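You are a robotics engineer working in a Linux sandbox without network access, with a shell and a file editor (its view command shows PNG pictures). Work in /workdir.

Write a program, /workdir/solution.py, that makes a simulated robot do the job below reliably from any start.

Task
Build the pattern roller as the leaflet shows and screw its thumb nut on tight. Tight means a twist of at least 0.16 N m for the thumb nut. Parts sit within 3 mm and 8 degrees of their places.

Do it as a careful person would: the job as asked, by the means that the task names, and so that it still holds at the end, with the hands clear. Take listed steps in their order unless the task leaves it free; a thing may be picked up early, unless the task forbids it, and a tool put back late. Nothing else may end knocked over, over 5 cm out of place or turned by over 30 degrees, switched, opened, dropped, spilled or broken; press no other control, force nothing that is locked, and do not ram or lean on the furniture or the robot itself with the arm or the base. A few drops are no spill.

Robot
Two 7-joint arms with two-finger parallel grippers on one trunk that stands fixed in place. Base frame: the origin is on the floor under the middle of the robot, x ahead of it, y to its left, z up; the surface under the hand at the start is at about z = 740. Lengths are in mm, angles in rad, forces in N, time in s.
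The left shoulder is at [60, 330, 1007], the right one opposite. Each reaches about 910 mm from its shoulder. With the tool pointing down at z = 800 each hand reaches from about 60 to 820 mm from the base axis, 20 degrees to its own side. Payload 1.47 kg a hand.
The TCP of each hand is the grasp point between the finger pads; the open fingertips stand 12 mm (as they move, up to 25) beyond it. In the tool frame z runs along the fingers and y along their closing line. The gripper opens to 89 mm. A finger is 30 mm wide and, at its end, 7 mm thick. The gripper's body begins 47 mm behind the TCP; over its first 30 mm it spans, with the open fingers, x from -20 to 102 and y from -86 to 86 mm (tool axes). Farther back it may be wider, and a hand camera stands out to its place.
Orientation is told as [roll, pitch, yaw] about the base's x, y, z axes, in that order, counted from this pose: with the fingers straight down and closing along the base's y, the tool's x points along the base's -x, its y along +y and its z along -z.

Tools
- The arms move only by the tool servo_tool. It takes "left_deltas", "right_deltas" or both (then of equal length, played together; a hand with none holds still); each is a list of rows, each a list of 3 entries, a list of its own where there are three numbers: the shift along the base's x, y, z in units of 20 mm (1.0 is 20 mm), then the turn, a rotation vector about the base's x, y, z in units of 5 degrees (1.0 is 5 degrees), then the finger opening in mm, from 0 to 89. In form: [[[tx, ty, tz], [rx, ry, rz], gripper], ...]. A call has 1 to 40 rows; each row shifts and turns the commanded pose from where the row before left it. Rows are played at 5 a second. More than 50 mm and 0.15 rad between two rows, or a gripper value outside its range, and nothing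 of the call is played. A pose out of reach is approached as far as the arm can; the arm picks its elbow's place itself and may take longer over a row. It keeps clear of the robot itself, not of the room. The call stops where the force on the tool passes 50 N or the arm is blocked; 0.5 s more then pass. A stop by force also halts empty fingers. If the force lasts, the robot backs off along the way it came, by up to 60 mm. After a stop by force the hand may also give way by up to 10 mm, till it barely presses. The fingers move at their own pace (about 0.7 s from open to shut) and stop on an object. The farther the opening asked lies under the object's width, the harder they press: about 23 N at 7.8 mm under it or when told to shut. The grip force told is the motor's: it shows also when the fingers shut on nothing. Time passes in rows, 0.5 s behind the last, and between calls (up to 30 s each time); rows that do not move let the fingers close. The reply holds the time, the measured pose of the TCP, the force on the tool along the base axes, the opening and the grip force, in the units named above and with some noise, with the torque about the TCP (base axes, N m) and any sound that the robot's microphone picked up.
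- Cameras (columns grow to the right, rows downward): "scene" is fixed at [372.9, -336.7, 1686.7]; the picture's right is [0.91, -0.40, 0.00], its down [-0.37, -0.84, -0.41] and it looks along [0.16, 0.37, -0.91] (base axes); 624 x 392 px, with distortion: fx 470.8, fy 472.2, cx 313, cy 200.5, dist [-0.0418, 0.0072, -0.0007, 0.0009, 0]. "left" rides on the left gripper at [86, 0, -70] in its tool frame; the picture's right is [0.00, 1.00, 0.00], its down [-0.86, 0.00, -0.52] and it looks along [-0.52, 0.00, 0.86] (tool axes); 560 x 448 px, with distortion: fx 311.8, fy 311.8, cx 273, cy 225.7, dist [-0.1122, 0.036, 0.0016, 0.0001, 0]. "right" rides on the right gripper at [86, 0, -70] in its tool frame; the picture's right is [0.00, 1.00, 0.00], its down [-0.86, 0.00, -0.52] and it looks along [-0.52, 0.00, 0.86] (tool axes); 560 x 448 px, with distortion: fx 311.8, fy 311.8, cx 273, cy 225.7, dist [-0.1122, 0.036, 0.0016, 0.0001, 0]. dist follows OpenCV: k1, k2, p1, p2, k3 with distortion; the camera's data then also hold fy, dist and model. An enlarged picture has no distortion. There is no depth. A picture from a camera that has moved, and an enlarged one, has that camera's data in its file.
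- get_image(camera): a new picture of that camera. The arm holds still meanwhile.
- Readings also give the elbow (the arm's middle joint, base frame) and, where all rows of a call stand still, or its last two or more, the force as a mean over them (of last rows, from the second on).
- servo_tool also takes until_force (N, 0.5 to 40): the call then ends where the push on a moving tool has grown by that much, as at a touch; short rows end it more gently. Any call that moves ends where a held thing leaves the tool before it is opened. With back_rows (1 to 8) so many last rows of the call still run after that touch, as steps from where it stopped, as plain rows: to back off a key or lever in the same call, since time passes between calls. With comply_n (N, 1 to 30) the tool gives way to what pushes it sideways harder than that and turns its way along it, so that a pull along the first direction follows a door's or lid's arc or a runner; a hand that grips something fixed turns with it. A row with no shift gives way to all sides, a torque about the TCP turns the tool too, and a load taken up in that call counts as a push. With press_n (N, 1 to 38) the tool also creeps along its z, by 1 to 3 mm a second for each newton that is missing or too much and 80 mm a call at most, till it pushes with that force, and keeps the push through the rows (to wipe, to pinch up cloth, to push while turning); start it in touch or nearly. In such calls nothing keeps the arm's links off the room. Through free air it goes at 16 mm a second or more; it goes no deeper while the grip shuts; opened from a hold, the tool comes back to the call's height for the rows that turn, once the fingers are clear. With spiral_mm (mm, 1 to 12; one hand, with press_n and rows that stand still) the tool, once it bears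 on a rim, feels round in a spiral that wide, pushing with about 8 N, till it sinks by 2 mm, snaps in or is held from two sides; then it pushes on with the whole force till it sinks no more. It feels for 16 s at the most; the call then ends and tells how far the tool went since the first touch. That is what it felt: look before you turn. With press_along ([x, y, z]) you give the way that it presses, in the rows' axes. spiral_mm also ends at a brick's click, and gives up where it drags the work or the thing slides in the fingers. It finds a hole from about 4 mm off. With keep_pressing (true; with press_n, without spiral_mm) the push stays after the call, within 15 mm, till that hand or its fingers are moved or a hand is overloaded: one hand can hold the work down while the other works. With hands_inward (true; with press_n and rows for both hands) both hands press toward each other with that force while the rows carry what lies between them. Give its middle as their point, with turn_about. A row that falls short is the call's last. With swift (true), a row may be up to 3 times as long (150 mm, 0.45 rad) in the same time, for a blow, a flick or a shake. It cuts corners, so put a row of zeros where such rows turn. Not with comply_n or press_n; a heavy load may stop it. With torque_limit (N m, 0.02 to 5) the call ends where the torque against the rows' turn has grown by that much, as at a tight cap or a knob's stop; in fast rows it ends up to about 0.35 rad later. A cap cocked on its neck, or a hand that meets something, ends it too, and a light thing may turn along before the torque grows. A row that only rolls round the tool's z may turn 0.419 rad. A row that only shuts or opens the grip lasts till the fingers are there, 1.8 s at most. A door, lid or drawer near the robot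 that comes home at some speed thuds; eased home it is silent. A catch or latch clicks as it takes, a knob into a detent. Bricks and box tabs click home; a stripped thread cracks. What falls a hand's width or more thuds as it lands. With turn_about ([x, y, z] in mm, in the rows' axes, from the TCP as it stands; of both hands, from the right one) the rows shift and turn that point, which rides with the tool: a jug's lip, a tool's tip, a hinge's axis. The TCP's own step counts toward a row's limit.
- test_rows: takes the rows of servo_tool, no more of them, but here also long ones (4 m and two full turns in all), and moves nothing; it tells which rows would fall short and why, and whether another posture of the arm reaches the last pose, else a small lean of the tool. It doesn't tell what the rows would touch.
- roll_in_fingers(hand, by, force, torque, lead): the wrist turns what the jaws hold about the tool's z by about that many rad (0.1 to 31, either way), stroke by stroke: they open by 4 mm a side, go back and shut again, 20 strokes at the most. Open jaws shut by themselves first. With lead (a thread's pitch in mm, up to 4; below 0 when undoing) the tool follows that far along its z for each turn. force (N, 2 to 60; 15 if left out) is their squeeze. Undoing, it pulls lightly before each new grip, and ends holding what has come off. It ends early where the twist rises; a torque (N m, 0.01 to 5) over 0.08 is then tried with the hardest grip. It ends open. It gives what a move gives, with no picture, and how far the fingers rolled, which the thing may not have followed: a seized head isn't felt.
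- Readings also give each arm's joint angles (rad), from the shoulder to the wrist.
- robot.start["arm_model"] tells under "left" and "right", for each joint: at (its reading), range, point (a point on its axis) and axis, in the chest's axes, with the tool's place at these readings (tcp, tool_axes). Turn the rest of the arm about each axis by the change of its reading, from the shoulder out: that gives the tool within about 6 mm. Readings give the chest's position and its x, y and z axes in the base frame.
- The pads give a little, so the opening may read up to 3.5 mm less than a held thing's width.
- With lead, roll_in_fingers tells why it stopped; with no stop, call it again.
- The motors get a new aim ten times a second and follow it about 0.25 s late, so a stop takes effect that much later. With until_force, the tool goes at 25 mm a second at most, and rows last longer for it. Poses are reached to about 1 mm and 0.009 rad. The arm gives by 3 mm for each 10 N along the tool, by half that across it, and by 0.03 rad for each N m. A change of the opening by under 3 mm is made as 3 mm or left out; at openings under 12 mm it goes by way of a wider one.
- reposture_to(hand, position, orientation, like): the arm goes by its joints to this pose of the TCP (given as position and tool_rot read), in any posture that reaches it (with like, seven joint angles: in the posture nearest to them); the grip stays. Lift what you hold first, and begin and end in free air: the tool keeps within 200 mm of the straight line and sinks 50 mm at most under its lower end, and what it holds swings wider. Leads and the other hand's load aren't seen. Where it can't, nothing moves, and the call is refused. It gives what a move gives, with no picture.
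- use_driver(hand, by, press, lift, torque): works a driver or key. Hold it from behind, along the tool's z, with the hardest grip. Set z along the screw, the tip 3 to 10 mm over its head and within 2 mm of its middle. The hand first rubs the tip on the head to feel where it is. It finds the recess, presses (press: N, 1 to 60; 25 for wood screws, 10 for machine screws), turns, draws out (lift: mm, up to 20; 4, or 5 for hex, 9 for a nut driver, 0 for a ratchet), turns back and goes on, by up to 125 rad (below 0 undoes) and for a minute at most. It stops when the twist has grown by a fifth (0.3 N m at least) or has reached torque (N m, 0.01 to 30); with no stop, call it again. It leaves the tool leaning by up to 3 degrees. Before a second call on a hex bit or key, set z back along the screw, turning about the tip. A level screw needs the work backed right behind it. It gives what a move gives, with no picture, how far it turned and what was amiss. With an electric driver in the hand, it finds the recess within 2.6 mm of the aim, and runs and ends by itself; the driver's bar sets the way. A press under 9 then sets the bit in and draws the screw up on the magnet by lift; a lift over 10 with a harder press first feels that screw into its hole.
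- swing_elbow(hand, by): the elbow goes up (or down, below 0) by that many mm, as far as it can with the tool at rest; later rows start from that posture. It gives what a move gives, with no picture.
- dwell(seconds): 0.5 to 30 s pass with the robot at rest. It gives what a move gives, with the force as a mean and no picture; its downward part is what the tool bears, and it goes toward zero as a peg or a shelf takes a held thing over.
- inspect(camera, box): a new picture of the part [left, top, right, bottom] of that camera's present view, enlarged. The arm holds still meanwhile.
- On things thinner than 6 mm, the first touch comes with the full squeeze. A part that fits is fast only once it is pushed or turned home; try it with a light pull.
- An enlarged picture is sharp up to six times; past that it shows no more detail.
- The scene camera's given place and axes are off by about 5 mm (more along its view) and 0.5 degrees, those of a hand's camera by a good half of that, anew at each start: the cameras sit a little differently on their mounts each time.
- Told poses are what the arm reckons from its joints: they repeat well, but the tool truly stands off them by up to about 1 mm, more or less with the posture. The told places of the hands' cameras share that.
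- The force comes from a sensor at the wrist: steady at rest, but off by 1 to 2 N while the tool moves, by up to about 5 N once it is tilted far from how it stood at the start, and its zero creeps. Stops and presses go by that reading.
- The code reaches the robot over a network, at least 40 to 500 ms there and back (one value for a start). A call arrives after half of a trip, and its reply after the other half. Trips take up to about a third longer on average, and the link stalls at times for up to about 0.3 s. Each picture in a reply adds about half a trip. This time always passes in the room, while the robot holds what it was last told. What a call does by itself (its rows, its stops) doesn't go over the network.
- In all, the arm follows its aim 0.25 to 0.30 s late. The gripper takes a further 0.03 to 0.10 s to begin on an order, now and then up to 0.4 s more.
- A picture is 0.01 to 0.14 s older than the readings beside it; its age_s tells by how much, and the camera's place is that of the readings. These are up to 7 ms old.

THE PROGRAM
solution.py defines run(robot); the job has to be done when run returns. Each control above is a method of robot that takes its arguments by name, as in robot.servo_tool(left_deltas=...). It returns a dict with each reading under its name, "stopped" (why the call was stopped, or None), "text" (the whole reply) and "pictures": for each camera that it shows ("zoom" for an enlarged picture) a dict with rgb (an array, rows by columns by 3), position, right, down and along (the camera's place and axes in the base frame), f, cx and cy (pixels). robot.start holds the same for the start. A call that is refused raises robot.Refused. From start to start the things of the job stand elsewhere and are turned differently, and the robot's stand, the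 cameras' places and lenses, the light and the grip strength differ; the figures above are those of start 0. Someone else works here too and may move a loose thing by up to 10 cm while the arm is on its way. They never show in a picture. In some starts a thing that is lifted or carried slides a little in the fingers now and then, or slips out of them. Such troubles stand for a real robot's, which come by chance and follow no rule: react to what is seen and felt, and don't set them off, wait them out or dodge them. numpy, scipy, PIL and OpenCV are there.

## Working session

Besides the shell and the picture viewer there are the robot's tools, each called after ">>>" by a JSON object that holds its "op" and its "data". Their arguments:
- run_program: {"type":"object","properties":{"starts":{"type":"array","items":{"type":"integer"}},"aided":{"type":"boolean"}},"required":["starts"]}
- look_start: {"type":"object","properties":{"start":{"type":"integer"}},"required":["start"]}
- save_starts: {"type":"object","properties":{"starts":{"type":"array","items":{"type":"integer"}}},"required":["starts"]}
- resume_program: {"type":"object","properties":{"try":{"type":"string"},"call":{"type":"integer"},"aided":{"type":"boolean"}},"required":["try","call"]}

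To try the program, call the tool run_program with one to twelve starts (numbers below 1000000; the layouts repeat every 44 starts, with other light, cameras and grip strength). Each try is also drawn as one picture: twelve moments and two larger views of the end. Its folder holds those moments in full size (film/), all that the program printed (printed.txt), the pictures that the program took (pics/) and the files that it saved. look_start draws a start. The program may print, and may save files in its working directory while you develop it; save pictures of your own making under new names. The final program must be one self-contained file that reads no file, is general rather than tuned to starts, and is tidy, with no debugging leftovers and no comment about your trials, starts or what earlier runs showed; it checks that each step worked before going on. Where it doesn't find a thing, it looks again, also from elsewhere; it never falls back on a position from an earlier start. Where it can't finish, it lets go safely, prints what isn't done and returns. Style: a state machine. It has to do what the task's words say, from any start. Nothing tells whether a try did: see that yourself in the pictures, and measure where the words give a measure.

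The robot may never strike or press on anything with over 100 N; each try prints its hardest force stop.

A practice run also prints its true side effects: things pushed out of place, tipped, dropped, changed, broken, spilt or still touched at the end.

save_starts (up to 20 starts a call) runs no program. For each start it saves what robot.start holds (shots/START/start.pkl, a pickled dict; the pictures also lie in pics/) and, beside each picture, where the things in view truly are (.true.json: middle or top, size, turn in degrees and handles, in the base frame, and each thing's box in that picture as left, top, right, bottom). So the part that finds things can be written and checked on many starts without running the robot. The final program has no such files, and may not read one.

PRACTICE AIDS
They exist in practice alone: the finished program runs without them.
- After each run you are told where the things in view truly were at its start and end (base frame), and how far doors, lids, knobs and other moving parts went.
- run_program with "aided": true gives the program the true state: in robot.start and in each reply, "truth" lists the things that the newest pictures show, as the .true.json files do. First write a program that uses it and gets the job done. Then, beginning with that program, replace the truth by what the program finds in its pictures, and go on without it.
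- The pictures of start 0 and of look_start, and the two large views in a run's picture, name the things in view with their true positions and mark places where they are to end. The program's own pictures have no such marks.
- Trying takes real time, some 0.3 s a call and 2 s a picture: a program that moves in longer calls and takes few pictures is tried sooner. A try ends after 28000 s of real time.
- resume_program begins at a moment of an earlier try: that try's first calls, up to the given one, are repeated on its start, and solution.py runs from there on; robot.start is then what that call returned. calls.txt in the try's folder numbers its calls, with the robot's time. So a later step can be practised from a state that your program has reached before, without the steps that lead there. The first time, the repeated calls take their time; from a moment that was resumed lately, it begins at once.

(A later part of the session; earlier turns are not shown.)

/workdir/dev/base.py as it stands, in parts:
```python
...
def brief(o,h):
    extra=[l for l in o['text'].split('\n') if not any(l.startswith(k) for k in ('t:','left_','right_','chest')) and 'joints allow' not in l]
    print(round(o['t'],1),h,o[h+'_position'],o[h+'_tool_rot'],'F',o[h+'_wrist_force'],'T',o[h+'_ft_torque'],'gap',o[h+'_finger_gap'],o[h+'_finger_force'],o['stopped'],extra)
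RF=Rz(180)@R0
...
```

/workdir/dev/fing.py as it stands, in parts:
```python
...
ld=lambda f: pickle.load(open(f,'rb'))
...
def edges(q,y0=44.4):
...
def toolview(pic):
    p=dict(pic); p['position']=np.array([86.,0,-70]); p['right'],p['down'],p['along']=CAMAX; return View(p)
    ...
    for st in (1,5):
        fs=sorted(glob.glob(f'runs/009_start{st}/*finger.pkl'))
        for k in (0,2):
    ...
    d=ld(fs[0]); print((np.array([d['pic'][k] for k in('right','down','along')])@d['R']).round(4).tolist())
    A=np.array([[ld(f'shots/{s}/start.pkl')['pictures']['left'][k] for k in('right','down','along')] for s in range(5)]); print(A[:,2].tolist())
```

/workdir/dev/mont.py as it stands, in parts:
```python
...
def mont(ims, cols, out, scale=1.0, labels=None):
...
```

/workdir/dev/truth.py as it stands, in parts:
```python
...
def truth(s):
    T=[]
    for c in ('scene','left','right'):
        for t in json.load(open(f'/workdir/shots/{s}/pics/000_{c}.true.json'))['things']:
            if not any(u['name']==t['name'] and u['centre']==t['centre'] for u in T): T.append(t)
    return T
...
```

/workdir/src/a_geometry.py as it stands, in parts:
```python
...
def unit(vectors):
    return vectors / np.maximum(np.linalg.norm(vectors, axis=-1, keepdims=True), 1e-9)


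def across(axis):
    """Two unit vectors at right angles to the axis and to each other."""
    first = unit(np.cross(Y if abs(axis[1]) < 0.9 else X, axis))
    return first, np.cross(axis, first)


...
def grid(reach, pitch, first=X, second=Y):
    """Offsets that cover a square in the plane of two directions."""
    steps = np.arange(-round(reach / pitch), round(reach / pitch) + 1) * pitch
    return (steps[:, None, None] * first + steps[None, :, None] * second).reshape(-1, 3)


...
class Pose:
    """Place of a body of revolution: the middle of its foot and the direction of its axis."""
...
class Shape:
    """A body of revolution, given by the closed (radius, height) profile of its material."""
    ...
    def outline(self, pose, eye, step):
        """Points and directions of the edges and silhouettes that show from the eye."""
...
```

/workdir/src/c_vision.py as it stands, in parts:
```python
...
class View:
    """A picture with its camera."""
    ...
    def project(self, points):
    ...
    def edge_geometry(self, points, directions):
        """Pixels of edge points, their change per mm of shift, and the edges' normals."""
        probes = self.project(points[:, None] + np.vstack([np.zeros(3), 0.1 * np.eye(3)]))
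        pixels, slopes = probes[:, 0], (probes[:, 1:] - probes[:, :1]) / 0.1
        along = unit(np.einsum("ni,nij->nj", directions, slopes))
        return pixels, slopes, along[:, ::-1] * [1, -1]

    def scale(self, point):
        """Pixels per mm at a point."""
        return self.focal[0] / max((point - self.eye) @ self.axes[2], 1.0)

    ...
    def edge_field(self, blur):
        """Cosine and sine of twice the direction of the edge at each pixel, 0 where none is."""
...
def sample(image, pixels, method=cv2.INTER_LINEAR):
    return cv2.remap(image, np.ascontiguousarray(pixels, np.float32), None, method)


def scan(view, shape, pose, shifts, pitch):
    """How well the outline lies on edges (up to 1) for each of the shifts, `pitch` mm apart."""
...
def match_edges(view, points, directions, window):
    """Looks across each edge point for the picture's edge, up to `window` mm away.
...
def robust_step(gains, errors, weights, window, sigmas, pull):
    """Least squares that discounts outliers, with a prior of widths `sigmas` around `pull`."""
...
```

View /workdir/view/m1.png

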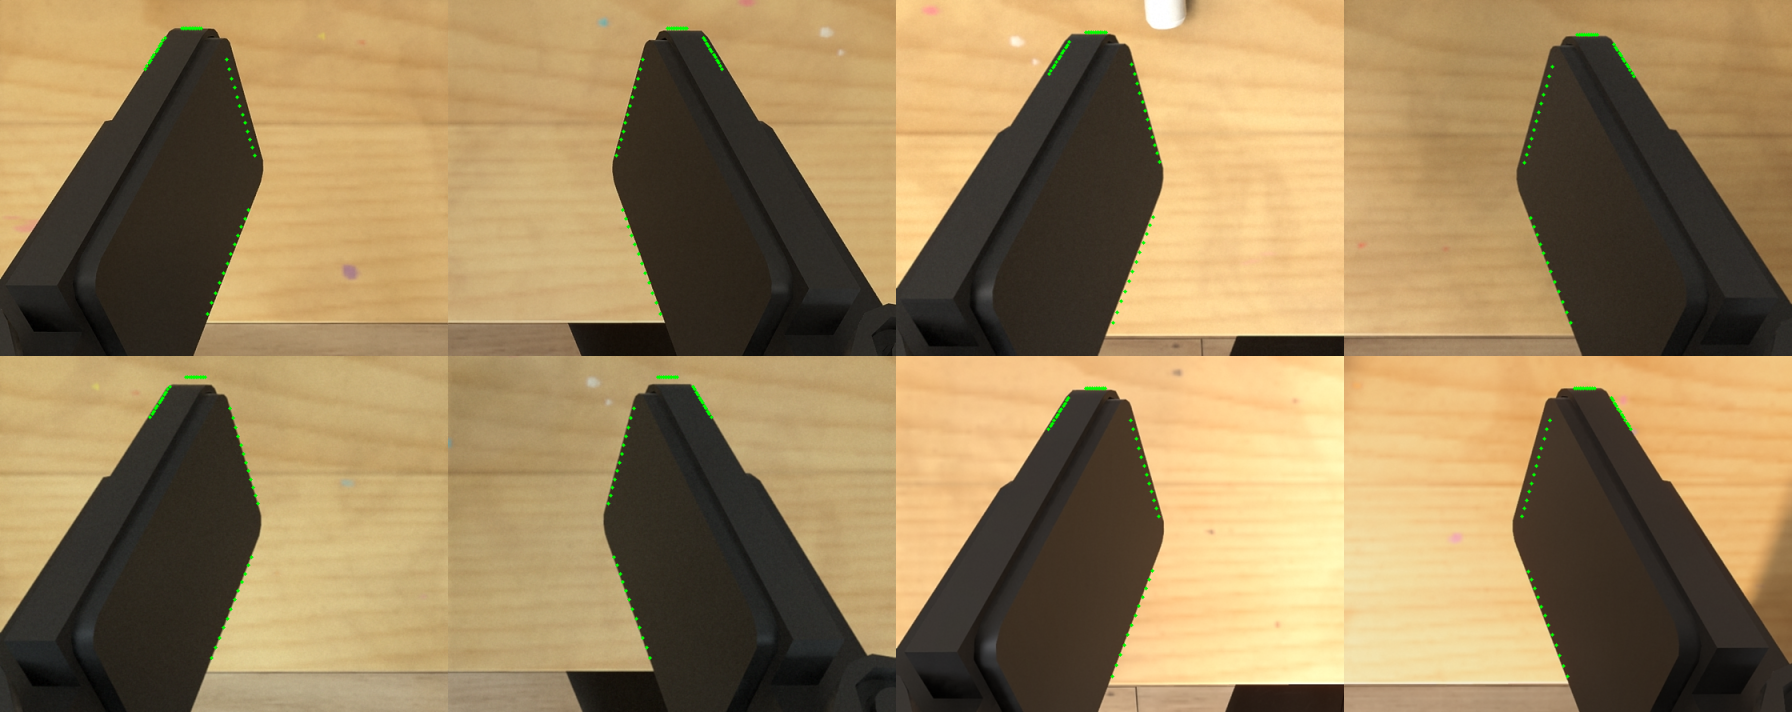

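```bash
cd /workdir && cat > dev/fing2.py <<'E'
import sys; sys.path.insert(0,'dev')
from fing import *
q=np.array([12.6,14.5,15,12.6,7.])
def coarse2(v,P,T):
    sh=np.array(list(product(np.arange(-7,7.1,1),repeat=3)))
    px,sl,n=v.edge_geometry(P,T); f=v.edge_field(max(1,round(.5*v.scale(P[0])))); w=np.c_[n[:,0]**2-n[:,1]**2,2*n[:,0]*n[:,1]]
    return (sample(f,v.project(P[:,None]+sh[None]))@np.float32(w)[:,:,None]).mean(0)[:,0],sh
def solve(vs,q,sh=None):
    P,T,I=edges(q)
    if sh is None:
        r=[coarse2(v,P,T) for v in vs]; sh=r[0][1][sum(a[0] for a in r).argmax()]
    for win in (2,1.5,1,.8,.6,.6):
        m=[match_edges(v,P+sh,T,win) for v in vs]; e,g,w=map(np.concatenate,zip(*m))
        st=robust_step(g,e,w,win,np.ones(3)*5,-sh); sh=sh+st
    r=e-g@st; II=np.tile(I,len(vs)); 
    return sh,np.array([np.median((r*np.sign(g[:,2] if i in(0,2) else g[:,0]))[(II==i)&(w>.5)]) for i in range(4)]),np.median(np.abs(r[w>.5]))
Z=[];F=[];ZF=[]
for st in (1,2,5,7,9,15,26,28,30,33):
    fs=sorted(glob.glob(f'runs/009_start{st}/*finger.pkl')); ss=sorted(glob.glob(f'runs/009_start{st}/*survey.pkl'))
    for k in (0,2): Z.append([toolview(ld(f)['pic']) for f in fs[k:k+2]]); ZF.append([toolview(ld(ss[k//2])['pic'])])
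for it in range(4):
    R=[solve(v,q) for v in Z]; S=np.array([r[0] for r in R]); D=np.array([r[1] for r in R])
    print(q,'mean',S.mean(0),'sd',S.std(0),'res',D.mean(0),D.std(0),np.mean([r[2] for r in R]))
    P,T,I=edges(q); _,g,_=match_edges(Z[0][0],P,T,1); d=D.mean(0)
    q=q+[d[0]/abs(g[I==0][0,2]),-d[1]/abs(g[I==1][0,0]),0,d[2]/abs(g[I==2][0,2]),-d[3]/abs(g[I==3][0,1])]
print(S.T)
S2=np.array([solve(v,q)[0] for v in ZF]); print('full-zoom',(S2-S).mean(0),(S2-S).std(0))
A=[]
for s in range(48):
    d=ld(f'shots/{s}/start.pkl')
    for h in('left','right'): r=solve([toolview(d['pictures'][h])],q); A.append(np.r_[r[0],r[2]])
A=np.array(A); ok=A[:,3]<.1; print(ok.sum(),A[ok].mean(0),A[ok].std(0),np.abs(A[ok]).max(0))
E
python3 dev/fing2.py
```

```text
[12.6 14.5 15.  12.6  7. ] mean [-0.38  0.18 -0.17] sd [2.22 1.2  2.19] res [ 0.01 -0.07   nan  0.47] [0.02 0.11  nan 0.18] 0.06277985405599003
[12.62 14.69 15.     nan  6.46] mean [nan nan nan] sd [nan nan nan] res [nan nan nan nan] [nan nan nan nan] nan
numpy/_core/fromnumeric.py:3860: RuntimeWarning: Mean of empty slice.
  return _methods._mean(a, axis=axis, dtype=dtype,
numpy/_core/_methods.py:144: RuntimeWarning: invalid value encountered in scalar divide
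  ret = ret.dtype.type(ret / rcount)
Traceback (most recent call last):
  File "/workdir/dev/fing2.py", line 22, in <module>
    R=[solve(v,q) for v in Z]; S=np.array([r[0] for r in R]); D=np.array([r[1] for r in R])
       ~~~~~^^^^^
  File "/workdir/dev/fing2.py", line 11, in solve
    r=[coarse2(v,P,T) for v in vs]; sh=r[0][1][sum(a[0] for a in r).argmax()]
       ~~~~~~~^^^^^^^
  File "/workdir/dev/fing2.py", line 6, in coarse2
    px,sl,n=v.edge_geometry(P,T); f=v.edge_field(max(1,round(.5*v.scale(P[0])))); w=np.c_[n[:,0]**2-n[:,1]**2,2*n[:,0]*n[:,1]]
                                                       ~~~~~^^^^^^^^^^^^^^^^^^
ValueError: cannot convert float NaN to integer
```

```bash
cd /workdir && sed -i 's/^q=np.array.*/q=np.array([12.6,14.7,15,13.4,6.5])/' dev/fing2.py && python3 dev/fing2.py 2>&1 | tail -12
```

```text
[12.67 14.3  15.     nan   nan] mean [nan nan nan] sd [nan nan nan] res [nan nan nan nan] [nan nan nan nan] nan
Traceback (most recent call last):
  File "/workdir/dev/fing2.py", line 22, in <module>
    R=[solve(v,q) for v in Z]; S=np.array([r[0] for r in R]); D=np.array([r[1] for r in R])
       ~~~~~^^^^^
  File "/workdir/dev/fing2.py", line 11, in solve
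    r=[coarse2(v,P,T) for v in vs]; sh=r[0][1][sum(a[0] for a in r).argmax()]
       ~~~~~~~^^^^^^^
  File "/workdir/dev/fing2.py", line 6, in coarse2
    px,sl,n=v.edge_geometry(P,T); f=v.edge_field(max(1,round(.5*v.scale(P[0])))); w=np.c_[n[:,0]**2-n[:,1]**2,2*n[:,0]*n[:,1]]
                                                       ~~~~~^^^^^^^^^^^^^^^^^^
ValueError: cannot convert float NaN to integer
```

```bash
cd /workdir && sed -i 's/^q=np.array.*/q=np.array([12.6,14.7,15,12.4,6.8])/; s/D=np.array(\[r\[1\] for r in R\])/D=np.array([r[1] for r in R]); print(np.isnan(D).sum(0)); D=np.where(np.isnan(D),np.nanmean(D,0),D)/; s/range(4):$/range(6):/' dev/fing2.py && python3 dev/fing2.py 2>&1 | grep -v -i warn | tail -22
```

```text
  return _methods._mean(a, axis=axis, dtype=dtype,
  ret = ret.dtype.type(ret / rcount)
[0 0 2 7]
[12.6 14.7 15.  12.4  6.8] mean [-0.17  0.17 -0.16] sd [2.28 1.2  2.18] res [ 0.   -0.05 -0.03  0.42] [0.02 0.11 0.05 0.19] 0.051496508938741914
[ 0  0  2 17]
[12.61 14.84 15.   12.35  6.33] mean [-0.06  0.16 -0.18] sd [2.32 1.2  2.18] res [ 0.01 -0.04 -0.03  0.15] [0.02 0.14 0.04 0.04] 0.04972421349710472
[ 0  0  2 17]
[12.63 14.94 15.   12.3   6.16] mean [-0.01  0.17 -0.21] sd [2.28 1.2  2.18] res [ 0.02 -0.03 -0.06  0.03] [0.02 0.14 0.07 0.08] 0.054242745542883795
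[ 0  0  2 16]
[12.66 15.01 15.   12.21  6.13] mean [ 0.08  0.17 -0.24] sd [2.27 1.2  2.18] res [ 0.01 -0.03 -0.06  0.16] [0.02 0.14 0.07 0.14] 0.052510409795387306
[ 0  0  2 15]
[12.68 15.1  15.   12.12  5.95] mean [ 0.27  0.15 -0.26] sd [2.43 1.19 2.18] res [ 0.01 -0.04 -0.05  0.1 ] [0.02 0.15 0.04 0.08] 0.05373915694850101
[ 0  1  2 14]
[12.71 15.21 15.   12.05  5.83] mean [ 0.47  0.15 -0.29] sd [2.39 1.19 2.18] res [ 0.01 -0.04 -0.05 -0.01] [0.02 0.15 0.05 0.09] 0.05537152649336184
[[ 0.14  1.3  -3.66  4.05 -0.5   0.89 -2.44 -0.08  1.04 -0.88 -1.2   0.94  0.29  3.29 -3.95  0.31  5.91  3.79  0.47 -0.35]
 [-1.19 -0.27  0.65  0.78 -2.14 -0.79 -1.04  0.95 -0.16 -0.89 -0.16  2.15  1.84  2.05  0.03  2.    0.93 -0.28 -0.52 -0.99]
 [-0.54 -2.38  1.69  0.28 -0.21 -1.78  3.13 -2.84 -0.72 -1.8  -3.25 -0.09  2.64  2.98  3.91  0.21 -2.67 -1.06  0.28 -3.6 ]]
full-zoom [-0.   -0.1  -0.15] [0.58 0.05 0.09]
84 [ 1.07 -0.01 -2.11  0.05] [2.51 1.8  3.03 0.02] [6.06 4.67 7.79 0.09]
```

```bash
cd /workdir && cat > dev/fing3.py <<'E'
import sys; sys.path.insert(0,'dev')
from fing import *
exec(open('dev/fing2.py').read().split('for it in')[0])
q=np.array([12.6,14.8,15,12.3,7]); ims=[]
def dr(v,P,k,box=None):
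    im=cv2.resize(v.rgb.astype(np.uint8)[...,::-1].copy(),None,fx=k,fy=k,interpolation=cv2.INTER_CUBIC)
    for p in (v.project(P)+.5)*k-.5: cv2.circle(im,tuple(np.round(p).astype(int).tolist()),1,(0,255,0),-1)
    return im if box is None else im[box[1]*k:box[3]*k,box[0]*k:box[2]*k]
P,T,I=edges(q)
for i in (0,5):
    sh=solve(Z[i],q)[0]
    for v in Z[i]: ims.append(dr(v,P+sh,1))
for s in range(4):
    d=ld(f'shots/{s}/start.pkl')
    for h in('left','right'):
        v=toolview(d['pictures'][h]); sh=solve([v],q)[0]; ims.append(dr(v,P+sh,1)); print(sh,d[h+'_finger_gap'])
mont(ims,4,'view/m1.png',.85)
E
python3 dev/fing3.py 2>&1 | grep -v -i "warn\|ret"
```

```text
[-1.13  1.09 -3.  ] 88.8
[ 5.75 -2.07 -3.85] 88.8
[ 0.1  -1.29 -0.58] 88.8
[ 1.35 -0.33 -2.6 ] 88.8
[-3.63  0.45  1.32] 88.7
[2.95 0.95 0.28] 88.7
[-0.75 -0.16  0.72] 88.9
[ 1.06 -1.05  0.82] 88.9
```

View /workdir/view/m1.png

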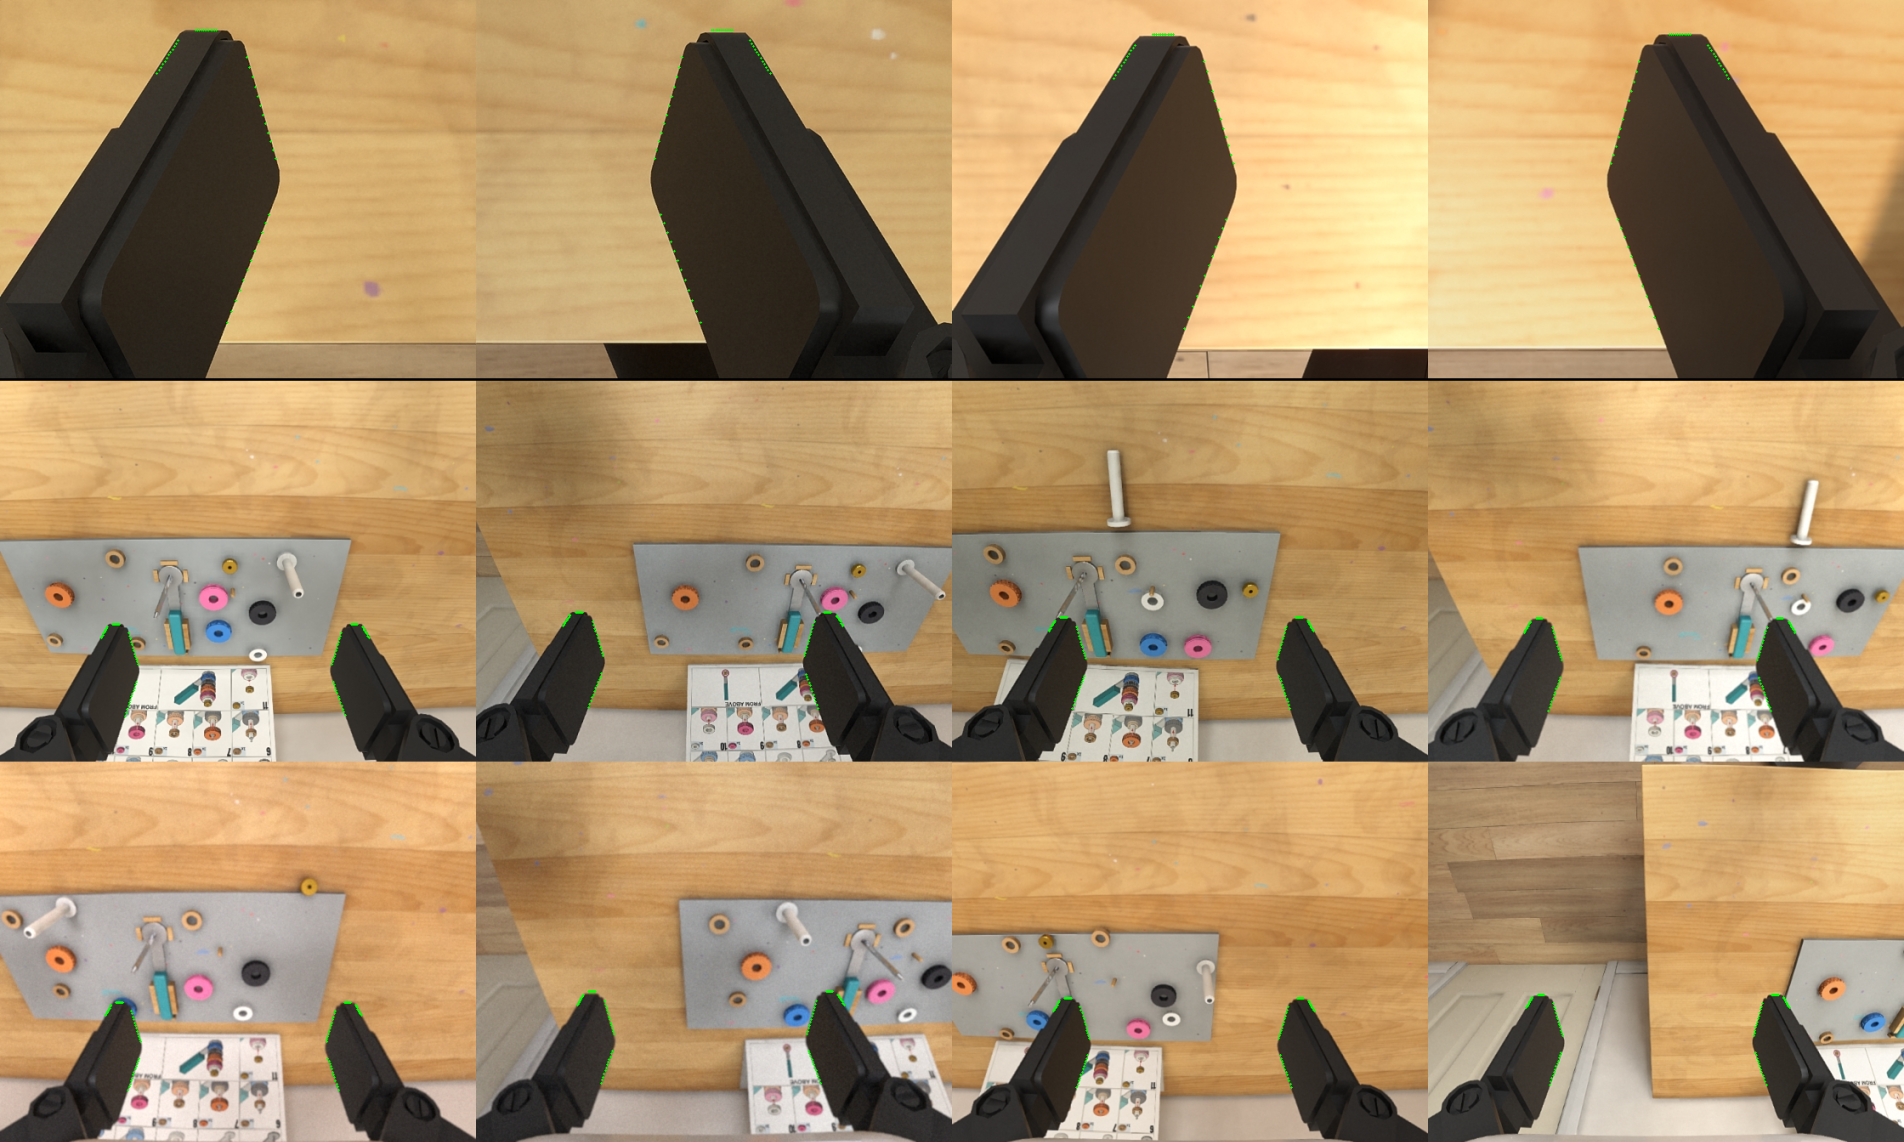

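```bash
cd /workdir && sed -i 's/^q=np.array.*/q=np.array([12.6,14.8,15,12.3,7.7])/; s/,-d\[3\]\/abs/,d[3]\/abs/' dev/fing2.py && python3 dev/fing2.py 2>&1 | grep -v -i "warn\|ret" | tail -9
```

```text
[0 0 1 0]
[12.51 14.6  15.   12.41  7.61] mean [-0.46  0.21 -0.04] sd [2.06 1.22 2.14] res [-0.02 -0.   -0.04 -0.  ] [0.07 0.02 0.07 0.01] 0.03778353854110438
[0 0 1 0]
[12.46 14.6  15.   12.36  7.61] mean [-0.46  0.21  0.01] sd [2.06 1.22 2.13] res [-0.02 -0.   -0.03 -0.  ] [0.07 0.02 0.08 0.01] 0.038352442056424726
[[-0.42  0.74 -4.32  2.24 -1.05  0.36 -2.96 -0.6   0.38 -1.44 -1.72  0.43 -2.19  0.92 -4.5  -0.28  4.25  1.97 -0.07 -0.98]
 [-1.19 -0.28  0.63  1.18 -2.13 -0.78 -1.04  0.94 -0.19 -0.9  -0.14  2.15  1.84  2.09  0.04  2.01  1.37  0.04 -0.49 -1.04]
 [-0.26 -2.08  1.94 -0.1   0.08 -1.51  3.4  -2.57 -0.3  -1.5  -2.99  0.19  2.91  3.23  4.2   0.49 -1.89 -0.4   0.58 -3.2 ]]
full-zoom [ 0.05 -0.12 -0.03] [0.03 0.02 0.06]
95 [ 0.43  0.02 -1.73  0.04] [2.47 1.74 2.93 0.02] [6.81 4.7  7.45 0.1 ]
```

```bash
cd /workdir && cat > src/b_parts.py <<'E'
# ------------------------------------------------------------------------------------- parts

BORE, CHAMFER = 8.6, 0.95


def ring(radius, height, plain=()):
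    mouth = BORE + CHAMFER
    return Shape([(mouth, 0), (radius, 0), (radius, height), (mouth, height),
                  (BORE, height - CHAMFER), (BORE, CHAMFER)], plain=(0, *plain))


@dataclass(frozen=True)
class Kind:
    name: str
    shape: Shape
    width: float          # diameter where the fingers hold it
    held: tuple           # the heights between which it has that diameter
    hue: tuple = (0, 360)
    saturation: tuple = (0, 1)
    brightness: tuple = (0, 1)
    reversible: bool = True

    def suits(self, colour):
        hue, saturation, brightness = colour
        return ((hue - self.hue[0]) % 360 <= self.hue[1] - self.hue[0]
                and self.saturation[0] <= saturation <= self.saturation[1]
                and self.brightness[0] <= brightness <= self.brightness[1])


PATTERN_RING = ring(25.2, 14)
CORE = Kind("core", Shape([(4.45, 0), (17, 0), (17, 6), (8, 6), (8, 96.8), (6.45, 100),
                           (4.45, 100)], plain=(3, 4)),
            16, (6, 97), saturation=(0, 0.33), brightness=(0.35, 1), reversible=False)
BLUE = Kind("blue ring", PATTERN_RING, 51, (0, 14), (180, 245), (0.36, 1), (0.25, 1))
BLACK = Kind("black ring", PATTERN_RING, 51, (0, 14), saturation=(0, 0.35), brightness=(0, 0.52))
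ORANGE = Kind("orange ring", PATTERN_RING, 51, (0, 14), (8, 60), (0.36, 1), (0.3, 1))
PINK = Kind("pink ring", PATTERN_RING, 51, (0, 14), (290, 365), (0.15, 1), (0.3, 1))
SPACER = Kind("spacer", ring(16, 9), 32, (0, 9), (12, 62), (0.12, 0.8), (0.2, 1))
COLLAR = Kind("end collar", ring(19, 9), 38, (0, 9), saturation=(0, 0.3), brightness=(0.45, 1))
NUT = Kind("thumb nut", Shape([(3.25, 0), (6.5, 0), (6.5, 4), (12, 4), (12.8, 4.9), (12.8, 13.1),
                               (11.85, 14), (3.25, 14)]),
           26, (4, 14), (20, 85), (0.1, 1), reversible=False)
ORDER = (CORE, BLUE, SPACER, BLACK, SPACER, ORANGE, SPACER, PINK, COLLAR, NUT)

E
cat > dev/lib.py <<'E'
import sys,glob,pickle,time,json,os
exec(''.join(open(f).read() for f in sorted(glob.glob('/workdir/src/[a-y]_*.py'))),globals())
sys.path.insert(0,'/workdir/dev'); from mont import mont
np.set_printoptions(precision=2,suppress=True,linewidth=190)
ld=lambda f: pickle.load(open(f,'rb'))
def kind_of(name):
    for k,n in ((CORE,'core'),(BLUE,'blue'),(BLACK,'black'),(ORANGE,'orange'),(PINK,'pink'),(SPACER,'spacer'),(COLLAR,'collar'),(NUT,'nut')):
        if n in name: return k
def overlay(v,items,k=1):
    im=cv2.resize(v.rgb.astype(np.uint8)[...,::-1].copy(),None,fx=k,fy=k,interpolation=cv2.INTER_CUBIC)
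    for shape,pose in items:
        for p in (v.project(shape.outline(pose,v.eye,1.5)[0])+.5)*k-.5: cv2.circle(im,tuple(int(a) for a in np.round(np.clip(p,-9999,9999)*4)),4,(0,255,0),-1,cv2.LINE_AA,2)
    return im
E
cat > dev/cal.py <<'E'
import sys; sys.path.insert(0,'dev')
from lib import *
S=np.array([[-0.42,0.74,-4.32,2.24,-1.05,0.36,-2.96,-0.6,0.38,-1.44,-1.72,0.43,-2.19,0.92,-4.5,-0.28,4.25,1.97,-0.07,-0.98],[-1.19,-0.28,0.63,1.18,-2.13,-0.78,-1.04,0.94,-0.19,-0.9,-0.14,2.15,1.84,2.09,0.04,2.01,1.37,0.04,-0.49,-1.04],[-0.26,-2.08,1.94,-0.1,0.08,-1.51,3.4,-2.57,-0.3,-1.5,-2.99,0.19,2.91,3.23,4.2,0.49,-1.89,-0.4,0.58,-3.2]]).T
i=0; out=[]
for st in (1,2,5,7,9,15,26,28,30,33):
    T=ld(f'runs/009_start{st}/truth.pk')
    for h in('left','right'):
        A=[];E=[]
        for f in sorted(glob.glob(f'runs/009_start{st}/*survey.pkl')):
            d=ld(f)
            if d['hand']!=h: continue
            v=View(d['pic'],-d['R']@S[i]); R=d['R']
            for t in T:
                k=kind_of(t['name'])
                if k is None or t['tilt'] or k is CORE: continue
                p=Pose(np.r_[t['centre'][:2],749.],UP); c=p.at(k.shape.height); u=v.project(c)
                if not(30<u[0]<530 and 30<u[1]<280): continue
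                sh=grid(6,1); sc=scan(v,k.shape,p,sh,1); p2,q=fit(v,k.shape,Pose(p.base+sh[sc.argmax()],UP),(5,5,.01),.01)
                if q<.4: continue
                c2=p2.at(k.shape.height); ray=unit(c-v.eye); tip=v.eye+R@np.array([-86,0,82.])
                for a in across(ray): A.append(np.r_[R.T@a,R.T@np.cross(c-tip,a)/57.3]); E.append(a@(c2-c))
        A=np.array(A);E=np.array(E); x=np.linalg.solve(A.T@A/.16+np.diag([.1,.1,.1,10,10,10]),A.T@E/.16); out.append(x)
        print(st,h,len(E)//2,x,'rms',E.std().round(2),(E-A@x).std().round(2)); i+=1
out=np.array(out); print(out.mean(0),out.std(0))
E
python3 dev/cal.py
```

```text
1 left 16 [-0.88  0.68  1.47 -0.17  0.06  0.11] rms 0.91 0.22
1 right 12 [ 0.16 -0.57  2.39  0.01 -0.23  0.19] rms 0.81 0.14
2 left 14 [ 0.8   0.33  1.55 -0.34  0.16 -0.08] rms 0.38 0.24
2 right 9 [ 1.27 -1.26  2.86 -0.13  0.25 -0.47] rms 1.53 0.26
5 left 15 [-0.   -0.61  1.32 -0.02  0.07  0.  ] rms 0.72 0.19
5 right 9 [ 1.24 -0.7   1.99  0.3  -0.12  0.19] rms 1.57 0.16
7 left 11 [ 0.03  0.75  1.46 -0.13  0.09  0.04] rms 0.41 0.16
7 right 11 [ 1.3  -2.03  1.69  0.    0.14 -0.17] rms 1.91 0.19
9 left 14 [ 0.72 -0.52  1.84  0.08 -0.23  0.23] rms 0.95 0.3
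9 right 12 [-0.48 -1.5   1.81 -0.05 -0.05  0.  ] rms 0.75 0.21
15 left 9 [ 1.29 -2.41  1.64 -0.   -0.07 -0.  ] rms 1.98 0.25
15 right 10 [ 0.65 -0.03  2.39  0.08  0.02 -0.03] rms 0.88 0.17
26 left 10 [ 0.25 -0.29  1.46 -0.2   0.32  0.01] rms 0.78 0.2
26 right 15 [ 1.12 -0.51  2.68 -0.02  0.11 -0.13] rms 1.3 0.11
28 left 9 [-0.72 -1.88  2.18  0.04 -0.08  0.13] rms 1.13 0.19
28 right 14 [ 0.4  -0.66  2.03  0.19  0.11 -0.05] rms 1.49 0.2
30 left 9 [ 0.96 -1.11  1.06  0.   -0.   -0.57] rms 1.91 0.11
30 right 12 [-0.3  -0.62  1.34  0.21  0.19 -0.28] rms 1.06 0.14
33 left 14 [-0.6  -1.51  1.67  0.26 -0.12  0.16] rms 1.34 0.23
33 right 10 [-0.42 -1.21  1.97 -0.03 -0.08  0.25] rms 0.82 0.25
[ 0.34 -0.78  1.84  0.    0.03 -0.02] [0.72 0.83 0.46 0.15 0.15 0.21]
```

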